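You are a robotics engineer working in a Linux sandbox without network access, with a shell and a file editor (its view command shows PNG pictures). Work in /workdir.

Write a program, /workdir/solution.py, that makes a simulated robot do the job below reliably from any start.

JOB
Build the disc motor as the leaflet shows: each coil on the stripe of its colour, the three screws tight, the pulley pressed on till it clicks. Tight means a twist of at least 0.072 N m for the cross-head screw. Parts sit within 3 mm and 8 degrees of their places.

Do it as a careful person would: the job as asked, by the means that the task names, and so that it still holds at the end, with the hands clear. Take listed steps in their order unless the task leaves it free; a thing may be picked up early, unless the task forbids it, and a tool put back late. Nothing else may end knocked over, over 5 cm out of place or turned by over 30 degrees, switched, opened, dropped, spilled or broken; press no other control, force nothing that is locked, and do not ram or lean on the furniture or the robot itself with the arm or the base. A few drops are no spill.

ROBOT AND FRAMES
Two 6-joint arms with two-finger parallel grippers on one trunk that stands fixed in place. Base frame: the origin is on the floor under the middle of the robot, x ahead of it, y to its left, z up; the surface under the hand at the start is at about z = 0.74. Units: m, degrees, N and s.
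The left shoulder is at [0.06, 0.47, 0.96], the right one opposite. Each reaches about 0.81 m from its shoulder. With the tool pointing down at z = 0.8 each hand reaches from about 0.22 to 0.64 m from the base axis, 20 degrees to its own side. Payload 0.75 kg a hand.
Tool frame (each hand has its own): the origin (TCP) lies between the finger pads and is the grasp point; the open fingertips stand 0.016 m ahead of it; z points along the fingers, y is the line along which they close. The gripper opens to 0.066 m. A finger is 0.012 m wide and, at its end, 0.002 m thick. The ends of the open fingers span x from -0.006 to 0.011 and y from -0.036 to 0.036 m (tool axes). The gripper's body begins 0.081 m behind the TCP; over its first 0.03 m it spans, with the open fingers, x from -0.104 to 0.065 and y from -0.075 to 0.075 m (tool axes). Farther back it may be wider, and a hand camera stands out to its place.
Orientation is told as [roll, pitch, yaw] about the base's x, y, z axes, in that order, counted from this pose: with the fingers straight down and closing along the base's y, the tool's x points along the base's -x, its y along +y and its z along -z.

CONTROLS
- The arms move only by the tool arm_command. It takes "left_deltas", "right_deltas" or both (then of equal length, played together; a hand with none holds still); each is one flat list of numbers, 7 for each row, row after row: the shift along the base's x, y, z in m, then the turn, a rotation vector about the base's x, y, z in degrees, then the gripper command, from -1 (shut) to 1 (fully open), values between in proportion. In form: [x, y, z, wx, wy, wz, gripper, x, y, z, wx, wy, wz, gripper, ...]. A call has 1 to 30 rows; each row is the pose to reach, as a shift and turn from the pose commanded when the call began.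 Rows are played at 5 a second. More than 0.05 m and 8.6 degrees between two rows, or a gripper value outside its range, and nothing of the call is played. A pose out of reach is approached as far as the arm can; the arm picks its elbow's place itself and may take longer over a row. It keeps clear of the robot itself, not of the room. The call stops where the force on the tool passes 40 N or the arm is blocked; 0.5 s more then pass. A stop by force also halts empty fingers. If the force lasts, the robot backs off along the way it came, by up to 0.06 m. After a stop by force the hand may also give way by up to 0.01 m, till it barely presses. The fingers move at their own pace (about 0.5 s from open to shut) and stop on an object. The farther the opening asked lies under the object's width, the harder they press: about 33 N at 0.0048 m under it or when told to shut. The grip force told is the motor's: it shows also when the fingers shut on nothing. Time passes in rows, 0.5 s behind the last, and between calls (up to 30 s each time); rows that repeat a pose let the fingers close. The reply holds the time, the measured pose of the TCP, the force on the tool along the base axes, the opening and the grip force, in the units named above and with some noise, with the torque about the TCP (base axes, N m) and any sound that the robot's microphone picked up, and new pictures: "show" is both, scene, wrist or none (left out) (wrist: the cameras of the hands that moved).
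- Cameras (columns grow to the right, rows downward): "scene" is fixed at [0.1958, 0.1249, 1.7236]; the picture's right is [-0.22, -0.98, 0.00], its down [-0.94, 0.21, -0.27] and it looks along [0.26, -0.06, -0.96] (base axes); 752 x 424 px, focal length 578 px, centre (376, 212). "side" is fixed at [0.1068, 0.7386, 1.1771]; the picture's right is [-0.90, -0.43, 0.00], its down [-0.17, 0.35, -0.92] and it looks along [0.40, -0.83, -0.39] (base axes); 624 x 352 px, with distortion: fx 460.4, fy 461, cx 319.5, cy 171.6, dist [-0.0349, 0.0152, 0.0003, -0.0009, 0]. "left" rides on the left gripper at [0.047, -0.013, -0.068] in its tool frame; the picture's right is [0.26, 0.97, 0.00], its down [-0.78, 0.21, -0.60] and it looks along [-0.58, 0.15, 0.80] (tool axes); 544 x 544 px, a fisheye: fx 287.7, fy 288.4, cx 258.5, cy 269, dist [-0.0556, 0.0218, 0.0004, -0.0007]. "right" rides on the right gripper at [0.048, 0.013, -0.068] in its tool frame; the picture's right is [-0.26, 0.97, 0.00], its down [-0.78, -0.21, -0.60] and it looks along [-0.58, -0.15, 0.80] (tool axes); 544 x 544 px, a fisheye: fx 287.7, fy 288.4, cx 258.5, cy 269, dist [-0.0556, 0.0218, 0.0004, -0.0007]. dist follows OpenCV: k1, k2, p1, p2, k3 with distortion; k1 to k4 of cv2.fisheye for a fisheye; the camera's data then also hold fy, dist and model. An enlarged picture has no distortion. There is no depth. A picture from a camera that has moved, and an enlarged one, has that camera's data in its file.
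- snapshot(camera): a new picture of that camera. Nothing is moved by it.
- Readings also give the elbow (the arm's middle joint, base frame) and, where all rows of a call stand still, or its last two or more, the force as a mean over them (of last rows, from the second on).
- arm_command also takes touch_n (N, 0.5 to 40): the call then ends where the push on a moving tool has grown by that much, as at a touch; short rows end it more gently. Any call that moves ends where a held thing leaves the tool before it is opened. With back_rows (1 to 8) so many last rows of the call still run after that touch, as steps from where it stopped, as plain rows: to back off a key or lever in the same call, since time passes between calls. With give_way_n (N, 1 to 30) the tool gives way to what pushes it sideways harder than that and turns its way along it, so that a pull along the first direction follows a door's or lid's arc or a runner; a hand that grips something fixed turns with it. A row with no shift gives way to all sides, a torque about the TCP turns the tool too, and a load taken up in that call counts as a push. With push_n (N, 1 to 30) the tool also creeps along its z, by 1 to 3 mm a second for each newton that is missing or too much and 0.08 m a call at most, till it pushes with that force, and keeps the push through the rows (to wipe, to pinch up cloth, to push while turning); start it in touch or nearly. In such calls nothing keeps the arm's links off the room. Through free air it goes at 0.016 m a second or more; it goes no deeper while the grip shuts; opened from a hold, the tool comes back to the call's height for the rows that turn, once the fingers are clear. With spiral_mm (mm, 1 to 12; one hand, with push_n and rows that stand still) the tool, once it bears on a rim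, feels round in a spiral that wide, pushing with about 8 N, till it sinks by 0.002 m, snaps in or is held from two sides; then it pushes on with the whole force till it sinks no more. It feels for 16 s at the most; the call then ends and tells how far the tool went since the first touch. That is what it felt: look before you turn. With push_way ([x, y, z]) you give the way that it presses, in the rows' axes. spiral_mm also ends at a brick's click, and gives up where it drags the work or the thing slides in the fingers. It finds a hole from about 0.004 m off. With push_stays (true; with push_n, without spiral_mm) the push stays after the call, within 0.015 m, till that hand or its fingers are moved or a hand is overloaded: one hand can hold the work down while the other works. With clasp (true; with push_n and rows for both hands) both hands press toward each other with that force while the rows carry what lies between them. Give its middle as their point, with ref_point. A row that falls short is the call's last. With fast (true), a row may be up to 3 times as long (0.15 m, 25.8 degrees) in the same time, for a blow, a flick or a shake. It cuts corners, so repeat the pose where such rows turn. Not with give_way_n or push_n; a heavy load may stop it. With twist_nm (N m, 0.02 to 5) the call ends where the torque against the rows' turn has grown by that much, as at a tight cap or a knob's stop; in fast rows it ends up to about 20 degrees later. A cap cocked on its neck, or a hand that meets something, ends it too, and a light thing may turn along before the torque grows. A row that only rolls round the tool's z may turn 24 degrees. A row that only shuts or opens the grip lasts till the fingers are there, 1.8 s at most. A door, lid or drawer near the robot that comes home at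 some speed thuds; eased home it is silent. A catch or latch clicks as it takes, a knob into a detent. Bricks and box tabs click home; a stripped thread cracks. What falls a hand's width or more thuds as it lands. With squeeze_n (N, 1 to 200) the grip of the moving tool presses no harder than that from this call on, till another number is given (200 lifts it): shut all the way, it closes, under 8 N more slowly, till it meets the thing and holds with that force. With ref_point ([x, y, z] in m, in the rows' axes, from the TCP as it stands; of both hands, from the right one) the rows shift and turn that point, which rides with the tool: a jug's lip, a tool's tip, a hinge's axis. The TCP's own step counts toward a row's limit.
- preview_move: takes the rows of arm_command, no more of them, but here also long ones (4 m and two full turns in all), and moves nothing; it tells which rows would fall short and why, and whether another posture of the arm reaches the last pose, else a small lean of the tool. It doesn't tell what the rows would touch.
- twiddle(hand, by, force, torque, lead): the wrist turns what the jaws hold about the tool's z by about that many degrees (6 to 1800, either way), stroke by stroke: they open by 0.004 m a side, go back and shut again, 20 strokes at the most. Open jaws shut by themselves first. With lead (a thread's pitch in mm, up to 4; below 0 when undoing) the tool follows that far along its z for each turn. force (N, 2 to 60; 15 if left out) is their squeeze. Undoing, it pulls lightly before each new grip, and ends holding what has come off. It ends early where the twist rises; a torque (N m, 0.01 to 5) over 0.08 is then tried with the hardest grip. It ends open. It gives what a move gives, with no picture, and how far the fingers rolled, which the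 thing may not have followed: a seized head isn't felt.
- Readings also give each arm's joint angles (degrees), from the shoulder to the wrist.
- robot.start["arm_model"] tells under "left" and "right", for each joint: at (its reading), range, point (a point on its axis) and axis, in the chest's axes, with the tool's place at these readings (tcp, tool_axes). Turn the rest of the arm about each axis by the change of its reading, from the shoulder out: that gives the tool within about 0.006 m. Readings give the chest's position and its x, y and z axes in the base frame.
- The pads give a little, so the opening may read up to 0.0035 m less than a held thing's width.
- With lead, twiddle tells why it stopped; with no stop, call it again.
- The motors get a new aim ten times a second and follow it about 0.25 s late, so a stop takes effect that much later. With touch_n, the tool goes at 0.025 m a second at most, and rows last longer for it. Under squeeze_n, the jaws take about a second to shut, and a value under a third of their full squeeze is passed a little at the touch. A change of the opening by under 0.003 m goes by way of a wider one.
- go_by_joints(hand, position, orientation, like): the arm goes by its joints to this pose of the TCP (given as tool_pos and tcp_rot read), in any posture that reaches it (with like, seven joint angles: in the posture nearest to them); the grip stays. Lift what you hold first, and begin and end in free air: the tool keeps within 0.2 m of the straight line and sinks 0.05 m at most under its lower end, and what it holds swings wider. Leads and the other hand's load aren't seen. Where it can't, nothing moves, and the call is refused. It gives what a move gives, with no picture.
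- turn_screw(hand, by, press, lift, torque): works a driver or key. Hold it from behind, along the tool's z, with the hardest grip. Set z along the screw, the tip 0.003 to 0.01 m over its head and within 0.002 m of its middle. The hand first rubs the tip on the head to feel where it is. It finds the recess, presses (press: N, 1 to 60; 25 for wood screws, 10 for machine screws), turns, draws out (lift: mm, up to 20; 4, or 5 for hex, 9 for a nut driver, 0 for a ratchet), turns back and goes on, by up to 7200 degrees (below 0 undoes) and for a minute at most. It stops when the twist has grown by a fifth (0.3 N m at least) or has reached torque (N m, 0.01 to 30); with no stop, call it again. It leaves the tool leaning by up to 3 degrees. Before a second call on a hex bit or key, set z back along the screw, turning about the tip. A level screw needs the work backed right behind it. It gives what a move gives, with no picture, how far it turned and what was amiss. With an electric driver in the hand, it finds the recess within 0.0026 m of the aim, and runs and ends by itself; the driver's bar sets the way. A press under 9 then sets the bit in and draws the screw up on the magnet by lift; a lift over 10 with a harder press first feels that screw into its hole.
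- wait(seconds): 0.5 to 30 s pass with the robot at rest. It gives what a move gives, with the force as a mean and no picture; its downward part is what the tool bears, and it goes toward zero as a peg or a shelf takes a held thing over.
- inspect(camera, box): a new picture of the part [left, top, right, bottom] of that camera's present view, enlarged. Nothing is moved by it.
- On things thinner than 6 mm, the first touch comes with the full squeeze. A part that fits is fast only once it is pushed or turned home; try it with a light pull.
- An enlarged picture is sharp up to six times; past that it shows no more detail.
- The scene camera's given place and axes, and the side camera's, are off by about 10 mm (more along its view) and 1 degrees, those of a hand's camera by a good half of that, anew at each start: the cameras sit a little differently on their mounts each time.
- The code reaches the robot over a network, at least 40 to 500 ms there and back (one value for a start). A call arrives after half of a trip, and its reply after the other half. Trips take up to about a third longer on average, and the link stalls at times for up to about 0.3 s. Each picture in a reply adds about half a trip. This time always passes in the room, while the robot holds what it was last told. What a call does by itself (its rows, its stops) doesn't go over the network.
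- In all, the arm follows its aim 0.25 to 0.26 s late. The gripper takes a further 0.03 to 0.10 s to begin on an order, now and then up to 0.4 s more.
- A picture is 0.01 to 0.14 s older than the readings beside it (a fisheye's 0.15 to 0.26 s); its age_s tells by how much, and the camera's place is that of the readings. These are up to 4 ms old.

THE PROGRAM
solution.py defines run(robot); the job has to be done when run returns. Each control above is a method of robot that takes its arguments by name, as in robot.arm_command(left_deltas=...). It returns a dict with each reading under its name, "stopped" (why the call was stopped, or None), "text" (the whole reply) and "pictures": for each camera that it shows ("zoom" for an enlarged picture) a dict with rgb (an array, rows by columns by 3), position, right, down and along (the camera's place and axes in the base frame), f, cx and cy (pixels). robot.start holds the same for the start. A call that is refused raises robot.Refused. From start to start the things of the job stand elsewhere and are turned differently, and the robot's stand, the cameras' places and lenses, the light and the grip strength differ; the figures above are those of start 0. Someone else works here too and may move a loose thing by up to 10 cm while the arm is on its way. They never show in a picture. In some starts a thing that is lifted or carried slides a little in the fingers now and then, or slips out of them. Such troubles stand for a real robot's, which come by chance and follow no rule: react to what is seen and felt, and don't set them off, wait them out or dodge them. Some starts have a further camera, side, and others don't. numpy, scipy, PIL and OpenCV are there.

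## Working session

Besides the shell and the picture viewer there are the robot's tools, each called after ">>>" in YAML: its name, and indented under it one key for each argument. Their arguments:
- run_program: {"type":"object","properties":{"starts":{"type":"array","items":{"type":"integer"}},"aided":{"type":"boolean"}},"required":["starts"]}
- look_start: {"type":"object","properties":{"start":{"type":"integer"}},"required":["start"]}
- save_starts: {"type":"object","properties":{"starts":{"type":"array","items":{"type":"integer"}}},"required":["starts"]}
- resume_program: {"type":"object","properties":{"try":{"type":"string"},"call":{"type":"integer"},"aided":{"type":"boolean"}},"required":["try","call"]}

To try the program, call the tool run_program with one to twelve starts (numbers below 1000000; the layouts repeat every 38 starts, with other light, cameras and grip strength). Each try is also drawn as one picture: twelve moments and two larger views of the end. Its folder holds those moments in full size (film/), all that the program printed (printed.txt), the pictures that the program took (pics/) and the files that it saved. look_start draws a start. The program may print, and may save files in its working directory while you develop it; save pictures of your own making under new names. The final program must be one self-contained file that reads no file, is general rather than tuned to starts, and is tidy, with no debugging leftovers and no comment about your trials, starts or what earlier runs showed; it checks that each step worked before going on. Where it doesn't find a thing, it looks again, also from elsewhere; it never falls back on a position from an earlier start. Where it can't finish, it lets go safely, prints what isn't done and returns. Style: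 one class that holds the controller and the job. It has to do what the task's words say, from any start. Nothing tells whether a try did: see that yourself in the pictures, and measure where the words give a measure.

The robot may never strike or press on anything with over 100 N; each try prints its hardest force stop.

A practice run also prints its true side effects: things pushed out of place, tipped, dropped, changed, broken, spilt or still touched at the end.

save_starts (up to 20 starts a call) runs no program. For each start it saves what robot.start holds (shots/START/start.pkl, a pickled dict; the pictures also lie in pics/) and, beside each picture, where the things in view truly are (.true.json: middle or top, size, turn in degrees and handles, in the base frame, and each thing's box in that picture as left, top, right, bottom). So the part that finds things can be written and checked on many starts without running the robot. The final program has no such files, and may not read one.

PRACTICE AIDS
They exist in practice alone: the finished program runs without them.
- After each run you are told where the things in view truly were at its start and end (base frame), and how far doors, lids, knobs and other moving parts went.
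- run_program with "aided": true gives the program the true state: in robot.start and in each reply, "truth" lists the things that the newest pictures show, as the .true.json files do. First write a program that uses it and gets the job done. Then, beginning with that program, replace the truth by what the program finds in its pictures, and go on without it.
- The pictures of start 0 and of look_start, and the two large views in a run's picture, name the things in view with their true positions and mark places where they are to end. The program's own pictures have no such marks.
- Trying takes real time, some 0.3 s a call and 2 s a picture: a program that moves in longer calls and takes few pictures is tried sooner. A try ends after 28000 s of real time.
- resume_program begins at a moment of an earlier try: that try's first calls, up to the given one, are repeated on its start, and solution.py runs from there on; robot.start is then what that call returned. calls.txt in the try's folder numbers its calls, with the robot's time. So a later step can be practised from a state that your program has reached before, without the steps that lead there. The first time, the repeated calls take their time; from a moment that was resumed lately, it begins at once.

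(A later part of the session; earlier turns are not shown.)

```bash
cd /workdir && cat src/a_geom.py src/b_view.py
```

```text
"""Builds the disc motor of the leaflet with two soft-jointed arms and the cameras on their hands.

Lengths are in mm, angles in degrees (those of joints in radians); poses are 4 x 4 matrices.
"""
import math
from itertools import product
from types import SimpleNamespace as Record

import cv2
import numpy as np
from scipy.optimize import least_squares
from scipy.spatial import ConvexHull, cKDTree
from scipy.spatial.transform import Rotation

# ---------------------------------------------------------------------------------------------------- geometry

X, Y, UP = np.eye(3)


def unit(v):
    v = np.asarray(v, float)
    return v / np.maximum(np.linalg.norm(v, axis=-1, keepdims=True), 1e-12)


def span(a, b):
    """The level distance between two points."""
    return math.hypot(a[0] - b[0], a[1] - b[1])


def turn(axis, degrees):
    return cv2.Rodrigues(unit(axis) * math.radians(degrees))[0]


def pose(rot=None, at=(0, 0, 0)):
    out = np.eye(4)
    if rot is not None:
        out[:3, :3] = rot
    out[:3, 3] = at
    return out


def spun(degrees, at=(0, 0, 0)):
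    return pose(turn(UP, degrees), at)


def inv(t):
    return pose(t[:3, :3].T, -t[:3, :3].T @ t[:3, 3])


def apply(t, points):
    return np.asarray(points, float) @ t[:3, :3].T + t[:3, 3]


def shifted(t, by):
    return pose(t[:3, :3], t[:3, 3] + by)


def nudge(t, d):
    """The pose shifted by d[:3] and turned about its own origin by the rotation vector d[3:] (radians)."""
    return pose(cv2.Rodrigues(np.array(d[3:], float))[0] @ t[:3, :3], t[:3, 3] + d[:3])


def offset(a, b):
    """The six numbers d for which nudge(b, d) is a."""
    return np.r_[a[:3, 3] - b[:3, 3], Rotation.from_matrix(a[:3, :3] @ b[:3, :3].T).as_rotvec()]


def angle(a, b):
    return math.degrees(math.acos(np.clip(unit(a) @ unit(b), -1, 1)))


def swing(a, b):
    """The least rotation that takes direction a to direction b."""
    axis = np.cross(unit(a), unit(b))
    return turn(axis if np.linalg.norm(axis) > 1e-9 else np.cross(a, (0.3, 0.8, 0.5)), angle(a, b))


def heading(v):
    return math.degrees(math.atan2(v[1], v[0]))


def polar(radius, degrees, z=0.0):
    return np.array([radius * math.cos(math.radians(degrees)), radius * math.sin(math.radians(degrees)), z])


def wrap(degrees, period=360.0):
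    return (degrees + period / 2) % period - period / 2


def ramp(x, lo, hi):
    return np.clip((x - lo) / (hi - lo), 0, 1)


def grid_of(x, y, z):
    return np.stack(np.broadcast_arrays(x[:, None], y[None], z), -1).astype(float)


def firmness(shift, degrees, axes=np.eye(3)):
    """Information matrix of a pose that is known to these spreads (one number, or one for each of the axes)."""
    both = np.kron(np.eye(2), axes)
    return both @ np.diag(np.r_[np.ones(3) / np.square(shift), np.ones(3) / np.square(np.radians(degrees))]) @ both.T


# ---------------------------------------------------------------------------------------------------- pictures

ANY, RED, YELLOW, BLUE, ORANGE, BRASS, DARK, WIRE, PLAIN, GREEN = range(10)


def make_view(picture, white):
    """A picture with its lens, the told place of its camera and the believed one. White is the board's colour."""
    u, _, vt = np.linalg.svd(np.c_[picture["right"], picture["down"], picture["along"]])
    told = pose(u @ vt, np.array(picture["position"]) * 1000)
    rgb = np.array(picture["rgb"], np.float32)
    return Record(rgb=cv2.GaussianBlur(rgb, (0, 0), 0.8), told=told, at=told, white=white, screens=np.zeros((0, 3, 3)),
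                  focal=np.array([picture["f"], picture.get("fy", picture["f"])], float),
                  centre=np.array([picture["cx"], picture["cy"]], float) - 0.5, size=np.array(rgb.shape[1::-1]),
                  fisheye=picture.get("model") == "fisheye", dist=np.r_[picture.get("dist", []), np.zeros(4)][:4])


def view_with(view, **changes):
    return Record(**{**vars(view), **changes})


def bend(view, r):
    k, square = view.dist, r * r
    return r * (1 + square * (k[0] + square * (k[1] + square * (k[2] + square * k[3])))) if view.fisheye else r


def project(view, points):
    c = (np.asarray(points, float) - view.at[:3, 3]) @ view.at[:3, :3]
    side = np.maximum(np.hypot(c[..., 0], c[..., 1]), 1e-9)
    r = np.arctan2(side, c[..., 2]) if view.fisheye else side / np.maximum(c[..., 2], 1e-3)
    return c[..., :2] * (bend(view, np.minimum(r, 1.8)) / side)[..., None] * view.focal + view.centre


def rays(view, pixels):
    q = (np.asarray(pixels, float) - view.centre) / view.focal
    r = seen = np.maximum(np.linalg.norm(q, axis=-1), 1e-9)
    for _ in range(5):
        r = r * seen / bend(view, r)
    theta = r if view.fisheye else np.arctan(r)
    return np.concatenate([q * (np.sin(theta) / seen)[..., None], np.cos(theta)[..., None]], -1) @ view.at[:3, :3].T


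def on_level(view, pixels, z):
    d = rays(view, pixels)
    return view.at[:3, 3] + d * ((z - view.at[2, 3]) / np.minimum(d[..., 2], -1e-3))[..., None]


def in_frame(view, pixels, margin=4):
    inside = np.all((pixels >= margin) & (pixels <= view.size - 1 - margin), axis=-1)
    if view.fisheye:
        inside &= np.linalg.norm(pixels - view.centre, axis=-1) < view.focal[0] - margin
    return inside


def sample(image, pixels):
    """The image's values at a two-dimensional array of pixels."""
    return cv2.remap(image, np.asarray(pixels, np.float32), None, cv2.INTER_LINEAR, borderMode=cv2.BORDER_REPLICATE)


def suits(rgb, paint):
    """How well colours (1 is the board's grey) suit a paint, from 0 to 1."""
    r, g, b = rgb[..., 0], rgb[..., 1], rgb[..., 2]
    top = np.maximum(np.maximum(r, g), b) + 0.05
    if paint == RED:
        return ramp((r - g) / top, 0.2, 0.42) * ramp((g - b) / top, 0.22, 0.1)
    if paint == YELLOW:
        return ramp((g - b) / top, 0.15, 0.4) * ramp(g / (r + 0.02), 0.62, 0.72) * ramp(r / (g + 0.02), 0.8, 0.95)
    if paint == BLUE:
        return ramp((b - g) / top, 0.12, 0.3) * ramp((b - r) / top, 0.2, 0.4)
    if paint == ORANGE:
        return ramp((r - g) / top, 0.22, 0.36) * ramp((g - b) / top, 0.12, 0.22)
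    if paint == BRASS:
        return ramp((g - b) / top, 0.15, 0.35)
    if paint == DARK:
        return ramp(top, 0.95, 0.65) * ramp((g - r) / top, 0.45, 0.25)
    if paint == WIRE:
        return ramp((g - b) / top, 0.05, 0.2) * ramp((r - g) / top, 0.05, 0.22)
    if paint == PLAIN:
        return ramp((top - np.minimum(np.minimum(r, g), b)) / top, 0.42, 0.25)
    if paint == GREEN:
        return ramp((g - r) / top, 0.3, 0.5) * ramp((b - r) / top, 0.2, 0.4) * ramp((b - g) / top, 0.25, 0.1)
    return np.ones_like(r)


# ---------------------------------------------------------------------------------------------------- shapes


def ring(radius, z, n=32, at=(0, 0), half=(99, 99)):
    """Points on a level circle, cut off by a rectangle of the given half sizes."""
    a = np.arange(n) * 2 * np.pi / n
    way = np.c_[np.cos(a), np.sin(a)]
    reach = np.minimum(radius, (np.array(half) / np.maximum(abs(way), 1e-9)).min(1))
    return np.c_[at[:2] + reach[:, None] * way, np.full(n, float(z))]


def oblong(x0, x1, y0, y1, z):
    return np.array([[x0, y0, z], [x1, y0, z], [x1, y1, z], [x0, y1, z]], float)


def surface(faces=(), paint=ANY):
    """A shape: painted triangles, and edges with the normals and paints of the faces on their two sides."""
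    faces = np.reshape(faces, (-1, 3, 3))
    faces = faces[np.linalg.norm(np.cross(faces[:, 1] - faces[:, 0], faces[:, 2] - faces[:, 0]), axis=1) > 1e-6]
    return Record(faces=faces, paint=np.full(len(faces), paint), ends=np.zeros((0, 2, 3)), normals=np.zeros((0, 2, 3)),
                  sides=np.zeros((0, 2), int), sharp=np.zeros(0, bool))


def edges(a, b, normals, sides, sharp):
    keep, out = np.linalg.norm(a - b, axis=1) > 1e-6, surface()
    out.ends, out.normals = np.stack([a, b], 1)[keep], np.stack(normals, 1)[keep]
    out.sides, out.sharp = np.tile(sides, (keep.sum(), 1)), np.broadcast_to(sharp, keep.shape)[keep]
    return out


def joined(*shapes):
    return Record(**{key: np.concatenate([getattr(s, key) for s in shapes]) for key in vars(shapes[0])})


def placed(shape, t):
    return Record(**{**vars(shape), "faces": apply(t, shape.faces), "ends": apply(t, shape.ends),
                     "normals": shape.normals @ t[:3, :3].T})


def loft(rings, paints, quiet=()):
    """Rings run anticlockwise, from the underside round the outside to the top; quiet ones show only in outline."""
    v = np.array(rings, float)
    w = np.roll(v, -1, axis=1)
    normal = unit(np.cross(w[1:] - v[:-1], v[1:] - w[:-1]))
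    paints, pieces = np.broadcast_to(paints, len(v) - 1), []
    for k, paint in enumerate(paints):
        pieces.append(surface([np.stack([v[k], w[k], w[k + 1]], 1), np.stack([v[k], w[k + 1], v[k + 1]], 1)], paint))
        before = np.roll(normal[k], 1, axis=0)
        crease = (before * normal[k]).sum(1)
        if crease.min() < 0.99999:
            pieces.append(edges(v[k], v[k + 1], (before, normal[k]), (paint, paint), crease < 0.5))
    for k in range(len(v)):
        lo, hi = max(k - 1, 0), min(k, len(v) - 2)
        pieces.append(edges(v[k], w[k], (normal[hi], normal[lo]), (paints[hi], paints[lo]), k not in quiet))
    return joined(*pieces)


def lathe(profile, paints, n=32, at=(0, 0), quiet=(0,)):
    return loft([ring(r, z, n, at) for r, z in profile], paints, quiet)


def block(x0, x1, y0, y1, z0, z1, paint=ANY):
    x, y = (x0 + x1) / 2, (y0 + y1) / 2
    return loft([oblong(x, x, y, y, z0), oblong(x0, x1, y0, y1, z0), oblong(x0, x1, y0, y1, z1), oblong(x, x, y, y, z1)],
                paint)


def mark(v, paint, around):
    """A flat four-cornered mark on a surface that faces up."""
    up = np.tile(UP, (4, 1))
    return joined(surface([v[[0, 1, 2]], v[[0, 2, 3]]], paint), edges(v, np.roll(v, -1, 0), (up, up), (paint, around), True))


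def outline(shape, eye, step):
    """Points about a step apart on the edges that an eye may see, as edge numbers and shares of their length."""
    sight = unit(eye - shape.ends.mean(1))
    facing = np.einsum("ikj,ij->ik", shape.normals, sight)
    used = np.flatnonzero((facing[:, 0] * facing[:, 1] < 0) | (shape.sharp & (facing.min(1) > 0.08)))
    length = np.linalg.norm(np.cross(shape.ends[used, 1] - shape.ends[used, 0], sight[used]), axis=1)
    run = np.r_[0, np.cumsum(length)]
    marks = np.arange(step / 2, run[-1], step)
    k = np.searchsorted(run, marks) - 1
    return used[k], (marks - run[k]) / length[k]


def cast(faces, eye, ways):
    """For each ray from the eye, the distance to the first face that it meets, and that face's number."""
    a, b, c = (faces[:, k] - eye for k in range(3))
    normal = np.cross(b - a, c - a)
    level = (a * normal).sum(1)
    front = np.flatnonzero(level < 0)
    a, b, c, normal, level = a[front], b[front], c[front], normal[front], level[front]
    inside = np.ones((len(ways), len(front)), bool)
    for p, q in ((a, b), (b, c), (c, a)):
        inside &= ways.astype(np.float32) @ unit(np.cross(p, q)).T.astype(np.float32) <= 1e-7
    i, j = np.nonzero(inside)
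    reach = level[j] / np.minimum((ways[i] * normal[j]).sum(1), -1e-12)
    order = np.argsort(-reach)
    far, hit = np.full(len(ways), np.inf), np.zeros(len(ways), int)
    far[i[order]], hit[i[order]] = reach[order], front[j[order]]
    return far, hit


def unhidden(faces, eye, points):
    far = np.linalg.norm(points - eye, axis=1)
    return cast(faces, eye, (points - eye) / far[:, None])[0] > far - 0.6


# ---------------------------------------------------------------------------------------------------- fitting


def trace(shape, at, view, search, count):
    """Points on the edges of a shape as a view should show them, each with the steps in colour found across it."""
    eye = apply(inv(at), view.at[:3, 3])
    edge, share = outline(shape, eye, 0.5)
    along = shape.ends[edge, 1] - shape.ends[edge, 0]
    local = shape.ends[edge, 0] + share[:, None] * along
    pixels = project(view, apply(at, local))
    keep = np.flatnonzero(in_frame(view, pixels))
    keep = keep[np.linspace(0, len(keep) - 1, min(len(keep), int(1.6 * count))).astype(int)]
    keep = keep[unhidden(np.r_[shape.faces, apply(inv(at), view.screens)], eye, local[keep])]
    if len(keep) < 8:
        return None
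    edge, local, pixels = edge[keep], local[keep], pixels[keep]
    along = unit(project(view, apply(at, local + 0.05 * unit(along[keep]))) - pixels)
    across = np.c_[along[:, 1], -along[:, 0]]
    steps = np.arange(-search - 4, search + 5)
    grid = pixels[:, None] + steps[None, :, None] * across[:, None]
    profile = sum(sample(view.rgb, grid + k * along[:, None]) for k in (-1.5, 0, 1.5)) / 3
    slope = (profile[:, 2:] - profile[:, :-2]) / np.sqrt((profile[:, 1:-1].mean(2, keepdims=True) + 25) / 125)
    grey = slope.mean(2)
    step = np.sqrt(grey ** 2 + 2 * ((slope - grey[..., None]) ** 2).mean(2))
    left, mid, right = step[:, 2:-4], step[:, 3:-3], step[:, 4:-2]
    peak = (mid >= left) & (mid > right)
    found = steps[4:-4] + np.where(peak, 0.5 * (left - right) / np.minimum(left - 2 * mid + right, -1e-6), 0)
    strength = np.where(peak, mid ** 2 / (mid ** 2 + 64), 0)
    sides = np.where(np.einsum("ikj,ij->ik", shape.normals[edge], eye - local) > 0, shape.sides[edge], ANY)
    odds = np.ones_like(strength)
    for k, part in enumerate((profile[:, 7:-1], profile[:, 1:-7])):
        for paint in set(sides[:, k]) - {ANY}:
            odds[sides[:, k] == paint] *= suits(part[sides[:, k] == paint] / view.white, paint)
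    return Record(view=view, edge=edge, share=share[keep], local=local, pixels=pixels, across=across, found=found,
                  search=search, strength=strength * (0.15 + 0.85 * odds))


def pulls(traced, at, spread):
    """How strongly each step in colour draws its point when the shape is at this pose, and how far off it is."""
    moved = ((project(traced.view, apply(at, traced.local)) - traced.pixels) * traced.across).sum(1)
    miss = traced.found - moved[:, None]
    return traced.strength * np.exp(-0.5 * (miss / spread) ** 2), miss


def slopes(traced, at):
    points = apply(at, traced.local)
    moved = project(traced.view, points + 0.01 * np.r_[np.zeros((1, 3)), np.eye(3)][:, None])
    d = ((moved[1:] - moved[0]) * traced.across).sum(2).T * 100
    return np.c_[d, np.cross(points - at[:3, 3], d)]


def fit(shape, guess, views, firm, searches, count=200, prior=None):
    """The pose at which a shape's edges lie on those in the views, held by a prior. Searches tells, pass by pass,
    how many mm from the guess they are looked for."""
    at, prior = guess, guess if prior is None else prior
    for search in searches:
        traces = [trace(shape, at, view, int(np.clip(search * view.focal[0] / np.linalg.norm(at[:3, 3] - view.at[:3, 3]), 3, 60)),
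                        count) for view in views]
        traces = [t for t in traces if t]
        if not traces:
            return Record(at=guess, score=0.0, count=0, info=np.zeros((6, 6)))
        rates = [slopes(t, at) for t in traces]
        for share in np.geomspace(1 / 2, 1 / 7, 6):
            info, push = np.zeros((6, 6)), np.zeros(6)
            for traced, rate in zip(traces, rates):
                spread = max(0.8, traced.search * share)
                pull, miss = pulls(traced, at, spread)
                total = pull.sum(1)
                weighted = rate.T / (total + 0.15) * min(1.0, 120 / len(total)) / spread ** 2
                info += weighted * total @ rate
                push += weighted @ (pull * miss).sum(1)
            at = nudge(at, np.linalg.solve(info + firm, push + firm @ offset(prior, at)))
    support = np.concatenate([pulls(t, at, max(1.0, t.search / 7))[0].max(1) for t in traces])
    return Record(at=at, score=support.mean(), count=len(support), info=info)


def likeness(shape, at, view):
    """How well the colours in a view suit a shape's paints inside its outline, and stop there."""
    pixels = project(view, apply(at, shape.faces[:, 0]))
    middle, half = (pixels.max(0) + pixels.min(0)) / 2, np.ptp(pixels, axis=0) * 0.6
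    pixels = middle + half * grid_of(np.linspace(-1, 1, 20), np.linspace(-1, 1, 20), 0)[..., :2]
    rgb, ways = sample(view.rgb, pixels).reshape(-1, 3) / view.white, rays(view, pixels).reshape(-1, 3)
    far, hit = cast(apply(at, shape.faces), view.at[:3, 3], ways)
    seen = cast(view.screens, view.at[:3, 3], ways)[0] >= np.minimum(far, np.linalg.norm(at[:3, 3] - view.at[:3, 3]))
    good, count = 0.0, 10.0
    for paint in set(shape.paint) - {ANY}:
        inside, suited = seen & np.isfinite(far) & (shape.paint[hit] == paint), suits(rgb, paint)
        good += suited[inside].sum()
        count += inside.sum() + suited[seen & np.isinf(far)].sum() * (paint not in (PLAIN, DARK))
    return good / count


def best_fit(shape, guesses, views, firm, searches, count=200, merit=None):
    """Fits many guesses roughly, and fewer and fewer of them more finely. Firm may be a function of the guess, and merit
    gives a fit its score where the edges alone shouldn't."""
    tries = [Record(prior=guess, at=guess, firm=firm(guess) if callable(firm) else firm) for guess in guesses]
    for search in searches:
        rough = count if search == searches[-1] else count // 2
        for one in tries:
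            vars(one).update(vars(fit(shape, one.at, views, one.firm, (search,), rough, one.prior)))
            one.score = merit(one) if merit and views else one.score
        tries = sorted(tries, key=lambda one: -one.score)[:max(2, len(tries) // 2)]
    return tries[0]
```

```bash
cd /workdir && cat src/c_arm.py src/d_kit.py src/e_room.py
```

```text
# ---------------------------------------------------------------------------------------------------- arms

JOINT_AXES = np.eye(3)[[2, 1, 1, 0, 1, 0]]  # azimuth, shoulder, elbow, forearm roll, wrist pitch, wrist roll
JOINT_RANGE = np.radians([[-170, -175, 0, -172, -100, -173], [170, -9.5, 162, 172, 124, 173]])
FLANGE = np.array([[0.0, 0, 1], [0, 1, 0], [-1, 0, 0]])
FINGERS_DOWN = np.diag([-1.0, 1, -1])
# Spreads of what the readings don't tell: the zero of each joint, the arm's foot and the camera's mount.
DOUBT = np.r_[np.radians([0.3, 0.6, 0.6, 2, 2, 2]), 25, 25, 8, np.radians([1.2, 1.2, 4]), 7, 7, 7, np.radians([0.7] * 3)]
TIP = np.array([3.0, 0, 16])  # the middle of the fingertips in the tool's frame
OPEN = 66.0


def make_arm(hand, start):
    model = start["arm_model"][hand]
    shoulder, elbow, wrist = (np.array(model["point"][k]) * 1000 for k in (1, 3, 5))
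    links = np.linalg.norm([elbow - shoulder, wrist - elbow, np.array(model["tcp"]) * 1000 - wrist], axis=1)
    read = read_pose(start, hand)
    return Record(hand=hand, shoulder=shoulder + np.array(start["chest position"]) * 1000, links=links,
                  errors=np.zeros(len(DOUBT)), sightings=[], camera=inv(read) @ make_view(start["pictures"][hand], 1).told,
                  white=np.full(3, 110.0), read=read, aim=None, sag=np.zeros(6), opening=OPEN,
                  gap=OPEN, held=None, hold=None, width=0.0)


def read_pose(reply, hand):
    rot = Rotation.from_euler("xyz", reply[hand + "_tcp_rot"], degrees=True).as_matrix()
    return pose(rot @ FINGERS_DOWN, np.array(reply[hand + "_tool_pos"]) * 1000)


def frames(arm, q):
    """The tool's pose as it would be read, and a point and the direction of each joint's axis."""
    rot, at, points, axes = np.eye(3), arm.shoulder, [], []
    for turned, axis, link in zip(q, JOINT_AXES, (0, arm.links[0], arm.links[1], 0, 0, arm.links[2])):
        points.append(at)
        axes.append(rot @ axis)
        rot = rot @ cv2.Rodrigues(axis * turned)[0]
        at = at + rot[:, 0] * link
    return pose(rot @ FLANGE, at), np.array(points), np.array(axes)


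def joints(arm, tool):
    a, b, c = arm.links
    w = tool[:3, 3] - c * tool[:3, 2] - arm.shoulder
    d = min(np.linalg.norm(w), a + b - 1e-3)
    azimuth = math.atan2(w[1], w[0])
    lift = -math.atan2(w[2], math.hypot(w[0], w[1])) - math.acos(max(-1, min(1, (a * a + d * d - b * b) / (2 * a * d))))
    elbow = math.acos(max(-1, min(1, (d * d - a * a - b * b) / (2 * a * b))))
    ca, sa, ce, se = math.cos(azimuth), math.sin(azimuth), math.cos(lift + elbow), math.sin(lift + elbow)
    m = np.array([[ca * ce, sa * ce, -se], [-sa, ca, 0], [ca * se, sa * se, ce]]) @ tool[:3, :3] @ FLANGE.T
    return np.array([azimuth, lift, elbow, math.atan2(m[1, 0], -m[2, 0]), math.acos(max(-1, min(1, m[0, 0]))),
                     math.atan2(m[0, 1], m[0, 2])])


def footing(arm, errors):
    return nudge(pose(None, arm.shoulder), errors[6:12]) @ pose(None, -arm.shoulder)


def true_tool(arm, q, errors=None):
    """Where the tool is when the joints read q."""
    errors = arm.errors if errors is None else errors
    return footing(arm, errors) @ frames(arm, q + errors[:6])[0]


def true_camera(arm, errors=None):
    """The camera's pose in the tool's frame."""
    return nudge(arm.camera, (arm.errors if errors is None else errors)[12:])


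def joints_for(arm, tool):
    """What the joints read when the tool truly is at this pose."""
    return joints(arm, inv(footing(arm, arm.errors)) @ tool) - arm.errors[:6]


def tool_of(arm):
    return true_tool(arm, joints(arm, arm.read))


def aim_for(arm, q, way=0.0):
    """The pose to command for joint readings q: against gravity, and against friction in joints that move some way."""
    reach = span(frames(arm, q)[0][:3, 3], arm.shoulder)
    sag, friction = (0, -0.0023 * reach, -0.48, 0, 0, 0), (0.08, 0.2 + 0.0013 * reach, 0.42, 0.18, 0.26, 0.15)
    return frames(arm, q + arm.sag + np.radians(sag) + np.radians(friction) * way)[0]


def freedom(q):
    """By about how many degrees the joints are inside the range in which the arm moves well, clear of the trunk."""
    _, lift, elbow, roll, pitch, spin = np.degrees(q)
    ahead = 303 * (math.cos(q[1]) + math.cos(q[1] + q[2])) * math.cos(q[0])
    return min(-lift - 10, lift + 150, elbow - 14, 147 - elbow, 97 - abs(roll), pitch - 10, 117 - pitch, 167 - abs(spin),
               (ahead - 140) / 6)


def strain(q):
    """How awkward a posture is for fine work."""
    _, lift, elbow, roll, pitch, spin = np.degrees(q)
    return ((max(0, 60 - elbow) / 17) ** 2 + (max(0, 35 - pitch) / 12) ** 2 + (roll / 45) ** 2 + (spin / 150) ** 4
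            + (max(0, lift + 16) / 5) ** 2)


def tool_axes(azimuth, tilt, spin=0.0):
    """A tool that points down, leans its fingers by tilt towards the azimuth and is spun about its own axis."""
    return turn(UP, azimuth) @ turn(Y, -tilt) @ FINGERS_DOWN @ turn(UP, spin)


def calibrate(arm):
    """Finds the errors that best explain all sightings of the base and of the hand's own fingers."""
    def misses(scaled):
        errors = scaled * DOUBT
        camera = true_camera(arm, errors)
        return np.concatenate([scaled] + [
            s.weight @ offset((np.eye(4) if s.q is None else true_tool(arm, s.q, errors)) @ camera @ s.seen, s.truth)
            for s in arm.sightings])
    arm.errors = least_squares(misses, arm.errors / DOUBT, loss="soft_l1", f_scale=2.5, max_nfev=8).x * DOUBT


def register(arm, view):
    """Places a view of the hand's camera, and the fingers that hide parts of it, by the arm's present calibration."""
    view.tool = true_tool(arm, view.q)
    view.at, view.white = view.tool @ true_camera(arm) @ view.lens, arm.white
    view.screens = apply(view.tool, finger_shape(view.gap, whole=True).faces)
    return view


def sighting(view, found, truth, slack, q=None):
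    """A fitted pose as the camera saw it, weighted by the fit's own spread and a slack on top of it."""
    spread = np.linalg.inv(found.info + np.eye(6) * 1e-6) * 4 + np.linalg.inv(slack)
    return Record(q=q, seen=view.lens @ inv(view.at) @ found.at, truth=truth, weight=np.linalg.cholesky(np.linalg.inv(spread)).T)


# ---------------------------------------------------------------------------------------------------- the kit

TABLE, BOARD = 740.0, 749.0
POSTS, CORES = (0, 120, 240), (30, 90, 150, 210, 270, 330)


def finger_shape(gap, whole=False):
    """Both fingers in the tool's frame: their straight ends, or all that they may hide."""
    rings = [(-17.5, 17.3, 4.5, 21.7, -28), (-1.5, 8.5, 0.05, 1.8, 16.1), (3, 3, 1, 1, 16.1)]
    if whole:
        rings = [(-38, 30, 7, 33, -84), (-27, 33, 5, 32, -50)] + [(-20, 20, 3.5, 23.5, -28), (-2.3, 9.3, -0.4, 2.4, 16.7),
                                                                  (3, 3, 1, 1, 16.7)]
    return joined(*(loft([oblong(x0, x1, *sorted([side * (gap / 2 + y0), side * (gap / 2 + y1)]), z)
                          for x0, x1, y0, y1, z in rings], DARK, (0,)) for side in (-1, 1)))


def base_shape(stripes=(ANY,) * 6):
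    pieces = [lathe([(75, 0), (74.7, 12), (16.2, 12), (15.2, 11), (15.2, 7), (6.9, 7), (6.9, 0)], PLAIN, 64, quiet=(0, 6))]
    for way in POSTS:
        pieces.append(lathe([(7, 12), (7, 60), (4.75, 60), (4.75, 62.4), (4.15, 63), (2.7, 63), (2.7, 50)], PLAIN, 20,
                            polar(64, way), (2, 3, 6)))
    for way, paint in zip(CORES, stripes):
        core = loft([oblong(38 - h, 38 + h, -h, h, z) for h, z in ((3.7, 12), (3.7, 28), (2.5, 30.3), (0, 30.3))], ANY)
        pieces.append(placed(joined(core, mark(oblong(27, 72, -8, 8, 12.15), paint, PLAIN)), spun(way)))
    return joined(*pieces)


def coil_shape(paint):
    def flange(z, bevel=0.0):
        return ring(13.94 - bevel, z, 24, half=(13 - bevel, 11.93 - bevel))
    bore = [ring(9, z, 24, half=(4.13, 4.13)) for z in (9.28, -9.28)]
    rings = bore + [flange(-9.28, 0.4), flange(-8.88), flange(-8.1), ring(10, -8.1, 24), ring(10, 8.1, 24), flange(8.1),
                    flange(8.88), flange(9.28, 0.4)] + bore[:1]
    hole = oblong(-4.13, 4.13, -4.13, 4.13, 9.45)
    strip = joined(mark(oblong(-11.83, 11.83, -5.22, 5.22, 9.43), PLAIN, paint), surface([hole[[0, 1, 2]], hole[[0, 2, 3]]]))
    return joined(loft(rings, [paint] * 5 + [WIRE] + [paint] * 3 + [ANY], (0, 2, 3, 4, 5, 6, 7, 8, 9)), strip)


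def bearing_shape():
    half = [(4.96, 4), (5.44, 4.5), (7.85, 4.5), (12.4, 4.5), (14.4, 4.5), (15, 3.9)]
    paints = [ANY, ANY, DARK, ANY, ANY]
    return lathe(half[:1] + [(r, -z) for r, z in half] + half[::-1], [ANY] + paints + [ANY] + paints[::-1])


def sleeve_shape():
    half = [(5.12, 5.9), (5.75, 6.55), (8.6, 6.55), (9, 6.15)]
    return lathe(half[:1] + [(r, -z) for r, z in half] + half[::-1], BRASS, 24)


def pulley_shape():
    half = [(4, 8), (16, 8), (16, 5), (13.2, 1.2)]
    return lathe(half[:1] + [(r, -z) for r, z in half] + half[::-1], ORANGE)


HEAD = [(4.52, 5.8), (4.52, 8.2), (4.2, 9.25), (3.65, 9.85), (2.89, 9.85), (0, 7)]


def screw_shape():
    return lathe([(0, -10), (2, -10), (2.5, -9.5), (2.5, 5.8)] + HEAD, ANY, 24, quiet=(0, 2, 3, 5, 6, 9))


def head_shape():
    return lathe([(0, 5.8)] + HEAD, ANY, 24, quiet=(0, 2, 3, 6))


def rotor_shape():
    shaft = lathe([(0, -31), (3.2, -31), (4.2, -30), (4.2, -22), (8, -22), (8, -4), (50, -4), (50, 0), (10.7, 0),
                   (10.7, 11.4), (4.2, 11.4), (4.2, 34.4), (3.8, 34.9), (3.8, 52), (2.8, 53), (0, 53)],
                  [ANY] * 5 + [DARK] * 3 + [ANY] * 7, 40, quiet=(0, 15))
    return joined(shaft, *(lathe([(9.1, 0), (9.1, 1), (0, 1)], ANY, 16, polar(38.1, 45 * k)) for k in range(8)))


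def lug_shape():
    """One of the plate's arms, from the underside of its hole."""
    ways = np.r_[np.linspace(-131, 131, 20), 160, 200]
    hole, mouth, rim = (np.array([polar(radius, way) for way in ways]) for radius in (3, 3.41, 10.55))
    rim[-2:] = (-45, 7.97, 0), (-45, -7.97, 0)
    return loft([hole + 5.3 * UP, hole + 3.2 * UP, rim + 0.01 * UP, rim + 5.7 * UP, mouth + 5.7 * UP, hole + 5.3 * UP], PLAIN, (0, 5))


def plate_shape():
    hub = lathe([(10.5, 3), (10.5, 0), (21.9, 0), (21.9, 9.9), (15.8, 9.9), (15.2, 9.2), (15.2, 3), (10.5, 3)], PLAIN,
                quiet=(0, 5, 6))
    return joined(hub, *(placed(lug_shape(), spun(way, polar(64, way))) for way in POSTS))


def post_top_shape():
    """A post with the plate's arm on it."""
    return joined(lug_shape(), lathe([(7, -48), (7, 0)], PLAIN, 20, quiet=(0, 1)),
                  lathe([(4, 3), (2.77, 3), (2.77, -5)], ANY, 20, quiet=(0, 2)))


def driver_shape():
    """The screwdriver, tip down, from the middle of its length. Its blades lie along x and y."""
    way = ring(1, 0)
    squarish = way / (abs(way) ** 2.72).sum(1, keepdims=True) ** (1 / 2.72) * (1.05, 1, 1)
    shaft = [way * r + UP * z for r, z in ((0, -46.4), (1, -46.4), (3, -42.7), (3, -31.5), (3, -3.2))]
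    handle = [squarish * r + UP * z for r, z in ((11.6, -3.2), (13.1, -1.2), (12.2, 3.8), (12.2, 7.4), (13.5, 11), (15.3, 17),
                                                 (15.95, 25), (16, 39.3), (15.2, 42.3), (9.7, 45.9), (0, 47.9))]
    return loft(shaft + handle, [ANY, DARK, DARK, ANY] + [RED] * 4 + [DARK] * 4 + [RED] * 3, (0, 1, 2, 5, 6, 7, 9, 10, 11, 13, 14, 15))


BOARD_EDGES = (-170, 110, -285, 285)  # in the frame of the base


def board_shape():
    x0, x1, y0, y1 = BOARD_EDGES
    return loft([oblong(x0, x1, y0, y1, TABLE - BOARD), oblong(x0, x1, y0, y1, 0), oblong(0, 0, 0, 0, 0)], [ANY, PLAIN])


def fixtures_shape():
    """What stands on the board: the base's nest, and the pegs and holders of the parts and of the screwdriver."""
    pegs = [(*polar(82.6, way)[:2], 6.5, 10.7) for way in (60, -60, 150, -150)]
    pegs += [(-87.1, y, 4.5, 10.6) for y in (-16.6, 16.6)] + [(-130, 50, 3.8, 7.6), (-130, -10, 2.8, 7.6)]
    pegs += [(-125, y, 8, 8) for y in (-83, -115, -147)] + [(x, y, 3.6, 9.5) for x in (10, 65) for y in (136, 187.5, 239)]
    pegs += [(x, 115, r, z) for x in (-65, -125) for r, z in ((9, 7.5), (4, 14))] + [(25, -190, 14, 14), (25, -190, 9.5, 19)]
    pegs += [(-90, 214.5, 17, 16.5), (-115, -235, 14.2, 44.8)]
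    return joined(block(-95, -74, -11.5, 11.5, 0, 10), *(lathe([(r, 0), (r, z), (0, z)], ANY, 16, (x, y)) for x, y, r, z in pegs))


def leaflet_shape():
    """The leaflet on its stand, from the middle of its foot."""
    return loft([oblong(-3, 160, -214, 214, 0), oblong(-3, 160, -214, 214, 7), oblong(146, 160, -214, 214, 272),
                 oblong(150, 150, 0, 0, 272)], ANY)


def off_board(base, points):
    """How far points lie outside the board's outline; below zero, inside it."""
    x0, x1, y0, y1 = BOARD_EDGES
    p = apply(inv(base), points)
    return np.maximum(np.maximum(x0 - p[..., 0], p[..., 0] - x1), np.maximum(y0 - p[..., 1], p[..., 1] - y1))


def ground(base, points, margin=0.0):
    return np.where(off_board(base, points) < margin, BOARD, TABLE)


# ---------------------------------------------------------------------------------------------------- clearance


def hull(points):
    """A convex solid: its corners and the planes of its faces."""
    found = ConvexHull(points)
    return Record(corners=np.asarray(points, float)[found.vertices], planes=np.unique(found.equations.round(4), axis=0))


def dots(shape, step):
    """Points about a step apart on those faces of a shape that don't look down."""
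    a, b, c = shape.faces.transpose(1, 0, 2)
    normal = np.cross(b - a, c - a)
    area = np.linalg.norm(normal, axis=1) / 2 * (unit(normal)[:, 2] > -0.9)
    chance = np.random.default_rng(0)
    k = chance.choice(len(area), int(6 * area.sum() / step ** 2), p=area / area.sum())
    u, v = np.sort(chance.random((2, len(k), 1)), axis=0)
    points = np.r_[a, a[k] * u + b[k] * (v - u) + c[k] * (1 - v)]
    return points[np.unique(np.round(points / step), axis=0, return_index=True)[1]]


def prism(corners, half):
    """A convex solid with these corners in x and z that reaches so far to both sides in y."""
    return hull([(x, y, z) for x, z in corners for y in (-half, half)])


FINGER_END = hull(np.r_[oblong(-1.5, 8.5, 0, 1.8, 16.1), oblong(-17.5, 17.3, 4.5, 21.7, -28)])
FINGER_ROOT = hull(np.r_[oblong(-17.5, 17.3, 4.5, 21.7, -28), oblong(-26, 31, 6, 31, -48), oblong(-24, 28, 6, 36, -84)])
BODY = [prism([(-24, -81), (27, -81), (32, -200), (-32, -200)], 74),
        prism([(24, -72), (57, -66), (66, -78), (52, -91), (24, -88)], 26),
        prism([(-24, -108), (-93, -90), (-107, -114), (-66, -136), (-24, -132)], 27)]


def distance(solid, points):
    """About how far the nearest of the points is from a convex solid; below zero, inside it."""
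    return (points @ solid.planes[:, :3].T + solid.planes[:, 3]).max(1).min(initial=99.0)


def clearance(base, obstacles, tool, gap, load=None):
    """How near the fingertips, and how near the rest of the hand or its load, come to the obstacles or the ground."""
    near = apply(inv(tool), obstacles[np.abs(obstacles - tool[:3, 3]).max(1) < 200])
    folded = np.c_[near[:, 0], np.abs(near[:, 1]) - gap / 2, near[:, 2]]

    def above(corners):
        points = apply(tool, corners)
        return (points[:, 2] - ground(base, points, 1.0)).min()

    def finger(solid):
        corners = solid.corners + (0, gap / 2, 0)
        return min(distance(solid, folded), above(np.r_[corners, corners * (1, -1, 1)]))

    rest = [finger(FINGER_ROOT)] + [min(distance(s, near), above(s.corners)) for s in BODY + ([load] if load else [])]
    return finger(FINGER_END), min(rest)


def cheapest(options, extra, patience):
    """The option that costs least once an extra, which is slow to reckon, is added; the likeliest are tried first."""
    best = Record(cost=math.inf)
    for option in sorted(options, key=lambda option: option.cost)[:patience]:
        if option.cost >= best.cost:
            break
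        cost = option.cost + extra(option)
        if cost < best.cost:
            best = Record(**{**vars(option), "cost": cost})
    return best
```

```bash
cd /workdir && cat src/e_set.py src/m_motion.py
```

```text
# ---------------------------------------------------------------------------------------------------- the parts


FLIP = pose(turn(X, 180))


def make_grip(way, point, width, depth, cost=0.0):
    """The fingers close on a point of a part, along its y turned by way, and their tips reach that deep past it. A point
    under the part's middle is taken from below."""
    down = FINGERS_DOWN if point[2] > 0 else np.eye(3)
    return Record(at=pose(turn(UP, way) @ down, point), width=width, depth=depth, cost=cost)


def end_grips(height, width, *depths):
    return [make_grip(0, (0, 0, side * height), width, depth, k) for side in (1, -1) for k, depth in enumerate(depths)]


def holding(grip, pitch, slant=0, twist=0):
    """The tool's pose in the part's frame, pitched about the line along which the fingers close. The part comes round
    from a slant or a twist of that line as they shut."""
    return grip.at @ pose(turn(UP, twist) @ turn(X, slant) @ turn(Y, pitch)) @ pose(None, UP * grip.depth - TIP)


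def make_kind(name, shape, paint, grips, **traits):
    """A kind of part. It fits its place again after a turn by period (0: by any angle) and, if it flips, upside down.
    It shows as a blob of some radius at one of some heights, in its homes or loose; it may lean, lie, and be spun in ways
    that look different. Let go at a tilt of up to rights, it falls upright."""
    corners = shape.faces.reshape(-1, 3)
    usual = dict(period=0, flips=False, lies=False, lean=28, spins=(0,), heights=(9,), homes=(), sure=0.42, pitches=60, rights=33)
    return Record(name=name, shape=shape, paint=paint, grips=grips, dots=dots(shape, 2.5), foot=corners[:, 2].min(),
                  hull=hull(np.unique(corners.round(2), axis=0)), top=corners[:, 2].max(),
                  radius=np.linalg.norm(corners, axis=1).max(), **{**usual, **traits})


COIL_GRIPS = [make_grip(way, (0, 0, height), width, 8, cost) for height in (8.6, -8.6)
              for way, width, cost in ((0, 23.8, 0), (90, 26, 0.3), (50, 27.9, 1.5), (130, 27.9, 1.5))]
COILS = {paint: make_kind(name + " coil", coil_shape(paint), paint, COIL_GRIPS, period=180, lies=True, spins=(0, 45, 90, 135),
                          blob=13, heights=(12,)) for paint, name in ((RED, "red"), (YELLOW, "yellow"), (BLUE, "blue"))}
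BEARING = make_kind("bearing", bearing_shape(), ANY, end_grips(2.5, 30, 2.5, 1), flips=True, lean=18, blob=15,
                    homes=[spun(0, (x, 115, 12)) for x in (-65, -125)], pitches=45)
SLEEVE = make_kind("sleeve", sleeve_shape(), BRASS, end_grips(1.5, 18, 3.5), flips=True, lies=True, blob=9)
PULLEY = make_kind("pulley", pulley_shape(), ORANGE, end_grips(6.5, 32, 7), flips=True, lies=True, blob=16, heights=(13,))
SCREW = make_kind("screw", screw_shape(), ANY, [make_grip(0, (0, 0, 7.6), 9.2, 3), make_grip(0, (0, 0, 7.6), 9.2, 1.2, 1),
                                                make_grip(0, (0, 0, -6), 5, 3, 3)],
                  lies=True, lean=60, blob=6, heights=(4, 16), pitches=85, rights=3)
ROTOR = make_kind("rotor", rotor_shape(), DARK, [make_grip(0, (0, 0, 44), 7.6, 6)], lean=24, spins=(0, 22), blob=50,
                  heights=(31,), homes=[spun(0, (-90, 214.5, 38))], pitches=55, rights=3)
PLATE = make_kind("plate", plate_shape(), ANY, [make_grip(way, (38, 0, 2.7), 15.8, 4) for way in (0, 180)], period=120, lean=7,
                  spins=range(0, 120, 20), blob=30, heights=(7,), homes=[spun(0, (25, -190, 14))], sure=0.3, pitches=45, rights=8)
DRIVER = make_kind("screwdriver", driver_shape(), ANY, [make_grip(way, (0, 0, 28), width, 10, cost) for way, width, cost in
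                                                       ((0, 32.2, 0), (90, 35.5, 1), (45, 36.5, 5), (135, 36.5, 5))],
                   period=180, lean=4, blob=17, heights=(90,), homes=[spun(9.5, (-115, -235, 48))], rights=3)
POST_TOP = post_top_shape()
KIT = [DRIVER, ROTOR, PLATE, BEARING, BEARING, PULLEY, *COILS.values(), *COILS.values(), SLEEVE, SCREW, SCREW, SCREW]


def make_slot(name, kind, seat, entry, until, hover=12):
    """A part's place in the base's frame. The part enters it entry higher, is brought to hover over that, and may be let
    go until higher than its place."""
    return Record(name=name, kind=kind, seat=seat, entry=entry, until=until, hover=hover, thing=None, cross=None, bitten=False,
                  turned=0.0, fast=False)


HOLDER = make_slot("the screwdriver", DRIVER, DRIVER.homes[0], 43, 12)


def leaflet_steps(stripes):
    """The places of the parts, step by step."""
    return [[make_slot("the lower bearing", BEARING, spun(0, UP * 11.5), 5, 3)],
            [make_slot("the %s at %d degrees" % (COILS[paint].name, way), COILS[paint], spun(way + 90, polar(38, way, 21.3)), 18.3, 5)
             for way, paint in zip(CORES, stripes)],
            [make_slot("the rotor", ROTOR, spun(0, UP * 38.3), 9, 2)],
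            [make_slot("the sleeve", SLEEVE, spun(0, UP * 56.2), 41.6, 12)],
            [make_slot("the plate", PLATE, spun(0, UP * 60), 3, 1, 33)],
            [make_slot("the screw at %d degrees" % way, SCREW, spun(way, polar(64, way, 60)), 15.9, 9) for way in POSTS],
            [make_slot("the upper bearing", BEARING, spun(0, UP * 68.1), 27.7, 4.4)],
            [make_slot("the pulley", PULLEY, spun(0, UP * 83.5), 15.8, 3)]]


def right_way_up(kind, at, up=UP):
    return at @ FLIP if kind.flips and at[:3, 2] @ up < 0 else at


def turns(kind):
    return range(0, 360, kind.period or 15)


def lined_up(kind, seat, at):
    """Of the poses in which a part fits a seat, the one that is turned least from its present pose."""
    local = inv(seat) @ at
    yaw = heading(swing(local[:3, 2], UP) @ local[:3, 0])
    return seat @ spun(yaw - wrap(yaw, kind.period) if kind.period else yaw)


def resting(base, kind, rot, point):
    """The pose, with these axes and over this point, in which a part touches the board or the table."""
    corners = kind.hull.corners @ rot.T + (point[0], point[1], 0)
    return pose(rot, (point[0], point[1], (ground(base, corners) - corners[:, 2]).max()))


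def flattened(at):
    """The nearest pose in which a part stands or lies flat."""
    axis = at[:3, 2]
    return pose(swing(axis, axis * (UP if abs(axis[2]) > 0.7 else (1, 1, 0))) @ at[:3, :3], at[:3, 3])


def settled(base, kind, at):
    """The pose that a part falls into when it is let go on the ground."""
    return resting(base, kind, flattened(right_way_up(kind, at))[:3, :3], at[:3, 3])


def misfit(kind, at, seat):
    """How high a part is over its seat, how far beside it, and by how many degrees it is turned from it."""
    d = offset(at, lined_up(kind, seat, at))
    return d[2], math.hypot(d[0], d[1]), math.degrees(np.linalg.norm(d[3:]))


# ---------------------------------------------------------------------------------------------------- the robot


class MotorBuilder:
    """Moves the two arms, keeps track of the kit and does the job."""

    def __init__(self, robot):
        self.robot = robot
        self.arms = [make_arm(hand, robot.start) for hand in ("right", "left")]
        self.base = None
        self.stripes = (ANY,) * 6
        self.steps = leaflet_steps((RED, YELLOW, BLUE) * 2)
        self.things = [Record(kind=kind, at=None, last=None, views=[], relays=0, rethinks=0, fitted=False) for kind in KIT]
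        self.furniture, self.fixed = np.zeros((0, 3, 3)), np.zeros((0, 3))
        self.misses, self.searches, self.leeway = [], 0, 0.0

    # ------------------------------------------------------------------------------------------------ moving

    def call(self, name, **arguments):
        reply = getattr(self.robot, name)(**arguments)
        for arm in self.arms if "right_tool_pos" in reply else ():
            arm.read, arm.gap = read_pose(reply, arm.hand), reply[arm.hand + "_finger_gap"] * 1000
        return reply

    def send(self, arm, aims, openings, **options):
        """Plays rows to these commanded poses, in as many calls as that takes, and minds what the hand holds."""
        rows, last = [], arm.aim
        for aim, opening in zip(aims, openings):
            d = offset(aim, last)
            rolls = np.linalg.norm(d[:3]) < 1e-3 and np.linalg.norm(np.cross(d[3:], last[:3, 2])) < 1e-5
            n = int(max(np.linalg.norm(d[:3]) / 47, np.degrees(np.linalg.norm(d[3:])) / (23.6 if rolls else 8.3))) + 1
            rows += [(nudge(last, d * k / n), opening) for k in range(1, n + 1)]
            last = aim
        while True:
            deltas = []
            while rows and len(deltas) < 30 and np.linalg.norm(offset(rows[0][0], arm.aim)[3:]) < 2.7:
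                last, opening = rows.pop(0)
                d = offset(last, arm.aim)
                deltas.append([*d[:3] / 1000, *np.degrees(d[3:]), np.clip(2 * opening / OPEN - 1, -1, 1)])
            reply = self.call("arm_command", **{arm.hand + "_deltas": np.ravel(deltas).tolist()}, **options)
            arm.aim, arm.opening = last, opening
            astray = reply["stopped"] or "out of reach" in reply["text"]
            if astray:
                self.take_over(arm)
            if arm.held and arm.gap < 2.5:
                thing, arm.held = arm.held, None
                self.lose(thing, tool_of(arm) @ arm.hold)
                raise RuntimeError("the %s slipped out of the fingers" % thing.kind.name)
            if astray or not rows:
                return reply

    def take_over(self, arm):
        """Gives the arm a commanded pose that is known, which that at the start or after a stop is not."""
        arm.aim = aim_for(arm, joints(arm, arm.read))
        try:
            self.call("go_by_joints", hand=arm.hand, position=(arm.aim[:3, 3] / 1000).tolist(),
                      orientation=Rotation.from_matrix(arm.aim[:3, :3] @ FINGERS_DOWN).as_euler("xyz", degrees=True).tolist())
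        except self.robot.Refused:
            arm.aim = arm.read

    def play(self, arm, path, opening=None, free=True, urge=1.0, **options):
        """Goes through these joint readings, each joint aimed ahead by its friction, and then lets the joints rest so
        that they don't creep on. A new opening is taken first. In free air it learns the sag."""
        start = anchor = joints(arm, arm.read)
        opening = arm.opening if opening is None else opening
        path, way, aims = np.clip(path, *JOINT_RANGE), np.zeros(6), [arm.aim] if opening != arm.opening else []
        for q in path:
            moves = abs(q - anchor) > 2e-4
            way, anchor = np.where(moves, np.sign(q - anchor), way), np.where(moves, q, anchor)
            aims.append(aim_for(arm, q, way * urge))
        aims += [aims[-1], aim_for(arm, path[-1])]
        reply = self.send(arm, aims, [opening] * len(aims), **options)
        if free and not reply["stopped"]:
            behind = np.clip(path[-1] - joints(arm, arm.read), -0.008, 0.008) * (abs(path[-1] - start) > 0.012)
            arm.sag = np.clip(0.9 * arm.sag + 0.25 * behind, -0.008, 0.008)
        return reply

    def eased(self, arm, path, pace):
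        """Rows along a fine path of joint readings: at most pace mm each, and shorter at both ends."""
        path = np.array(path)
        tools = [frames(arm, q)[0] for q in path]
        steps = np.array([offset(b, a) for a, b in zip(tools, tools[1:])])
        run = np.r_[0, np.cumsum(np.maximum(np.linalg.norm(steps[:, :3], axis=1), 300 * np.linalg.norm(steps[:, 3:], axis=1)))]
        marks = [0.0]
        while marks[-1] < run[-1] or len(marks) < 2:
            left = run[-1] - marks[-1]
            marks.append(marks[-1] + min(pace, pace / 3 + marks[-1], 0.6 * left + pace / 12, left))
        return list(np.array([np.interp(marks[1:], run, column) for column in path.T]).T)

    def line(self, arm, goal, start=None):
        start = tool_of(arm) if start is None else start
        return [joints_for(arm, nudge(start, offset(goal, start) * k / 8)) for k in range(9)]

    def glide(self, arm, goal, pace=12, **options):
        """Moves the tool along a straight line."""
        return self.play(arm, self.eased(arm, self.line(arm, goal), pace), **options)

    def rates(self, arm, point):
        """How a point of the tool's frame shifts with each of the three big joints."""
        tool, points, axes = frames(arm, joints(arm, arm.read))
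        return footing(arm, arm.errors)[:3, :3] @ np.cross(axes, apply(tool, point) - points).T[:, :3]

    def step(self, arm, turned, **options):
        """Turns the three big joints by so much from where they read."""
        return self.play(arm, [joints(arm, arm.read) + np.r_[turned, 0, 0, 0]], **options)

    def settle(self, arm, point, target, aside, heights, tries=6):
        """Brings a point of the tool's frame to within aside of the arc that the shoulder would take it along to the
        target, between two heights over it. A joint that sticks is urged harder."""
        urge = np.ones(6)
        for k in range(tries):
            rates, now, before = self.rates(arm, point), apply(tool_of(arm), point), joints(arm, arm.read)[:3]
            turned = np.linalg.solve(rates, target - now)
            slide = rates[:2] - np.outer(rates[:2, 1], rates[2]) / rates[2, 1]
            misses = np.linalg.norm(slide, axis=0) * abs(turned)
            if np.linalg.norm(misses) < aside * (1 + 0.08 * k) and heights[0] < now[2] - target[2] < heights[1]:
                return
            turned[::2] *= misses[::2] > aside / 2
            height = now[2] + rates[2, 2] * turned[2] - target[2]
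            turned[1] = 0 if heights[0] < height < heights[1] else (np.mean(heights) - height) / rates[2, 1]
            self.step(arm, turned, urge=urge)
            share = (joints(arm, arm.read)[:3] - before) * turned / np.maximum(turned ** 2, 1e-12)
            self.note('     settle', rates @ turned, misses, share, urge[:3])
            urge[:3] = np.where((turned != 0) & (share < 0.35), urge[:3] + (0.9, 0.15, 0.3), 1)

    def dip(self, arm, point, target, **options):
        """Lowers a point of the tool's frame to the target's height by the shoulder alone."""
        drop = target[2] - apply(tool_of(arm), point)[2]
        self.step(arm, [0, drop / self.rates(arm, point)[2, 1], 0], free=False, **options)
        return apply(tool_of(arm), point) - target

    def grip(self, arm, *openings, **options):
        """Takes the fingers through these openings, with the arm at rest."""
        return self.send(arm, [arm.aim] * len(openings), openings, **options)

    def obstacles(self, without=()):
        loose = [apply(t.at, t.kind.dots) for t in self.things if t.at is not None and not any(t is w for w in without)]
        return np.concatenate([self.fixed] + loose)

    def room(self, arm, tool, obstacles, gap=None):
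        """The least clearance of the hand, with what it holds, at a pose."""
        load = hull(apply(arm.hold, arm.held.kind.hull.corners)) if arm.held else None
        return min(clearance(self.base, obstacles, tool, arm.gap if gap is None else gap, load))

    def lifted(self, arm, tool, height):
        """The joint readings for a tool raised to a height, and drawn in or out as far as the arm needs for that."""
        tool = shifted(tool, UP * max(0.0, height - tool[2, 3]))
        inward = unit((arm.shoulder - tool[:3, 3]) * (1, 1, 0))
        options = [joints_for(arm, shifted(tool, inward * d)) for d in (0, 8, 16, 25, 40, 60, -20, -40)]
        return next((q for q in options if freedom(q) > -2), options[0])

    def backed(self, arm, tool, by):
        """The tool drawn back along its fingers, or more nearly straight up where the arm can't go that way."""
        options = [shifted(tool, by * unit(UP * share - tool[:3, 2] * (1 - share))) for share in (0, 0.3, 0.6, 1)]
        return next((option for option in options if freedom(joints_for(arm, option)) > -1), options[-1])

    def route(self, arm, goal, gap):
        """A fine path of joint readings to a pose, over whatever stands between."""
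        start, obstacles, best = tool_of(arm), self.obstacles([arm.held]), None
        for height in (0, 810, 840, 870, 900, 940, 990):
            corners = [joints(arm, arm.read), self.lifted(arm, start, height), self.lifted(arm, goal, height), joints_for(arm, goal)]
            legs = [np.linspace(a, b, 2 + int(np.abs(b - a).max() / 0.035)) for a, b in zip(corners, corners[1:])]
            least = min(self.room(arm, true_tool(arm, q), obstacles, gap) for q in legs[1]) if self.base is not None else 99
            if best is None or least > best[0] + 1:
                best = least, np.concatenate(legs)
            if least > 14:
                break
        return best[1]

    def travel(self, arm, goal, opening=None):
        """Goes to a pose in free air."""
        for _ in range(3):
            reply = self.play(arm, self.eased(arm, self.route(arm, goal, max(arm.gap, opening or 0)), 38), opening)
            if reply["stopped"]:
                raise RuntimeError("the %s arm was stopped on its way: %s" % (arm.hand, reply["stopped"]))
            if np.linalg.norm(offset(tool_of(arm), goal)[:3]) < 12:
                return
            self.note('ASTRAY', offset(tool_of(arm), goal) * DEG)
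            self.take_over(arm)
        raise RuntimeError("the %s arm doesn't get where it should" % arm.hand)

    def park(self, arm):
        """Takes an arm out of the other's way."""
        side = np.sign(arm.shoulder[1])
        goal = pose(tool_axes(0, 0), (400, side * 490, 980))
        if span(tool_of(arm)[:3, 3], goal[:3, 3]) > 50:
            self.travel(arm, goal)

    def take_turn(self, arm):
        self.park(next(other for other in self.arms if other is not arm))
```

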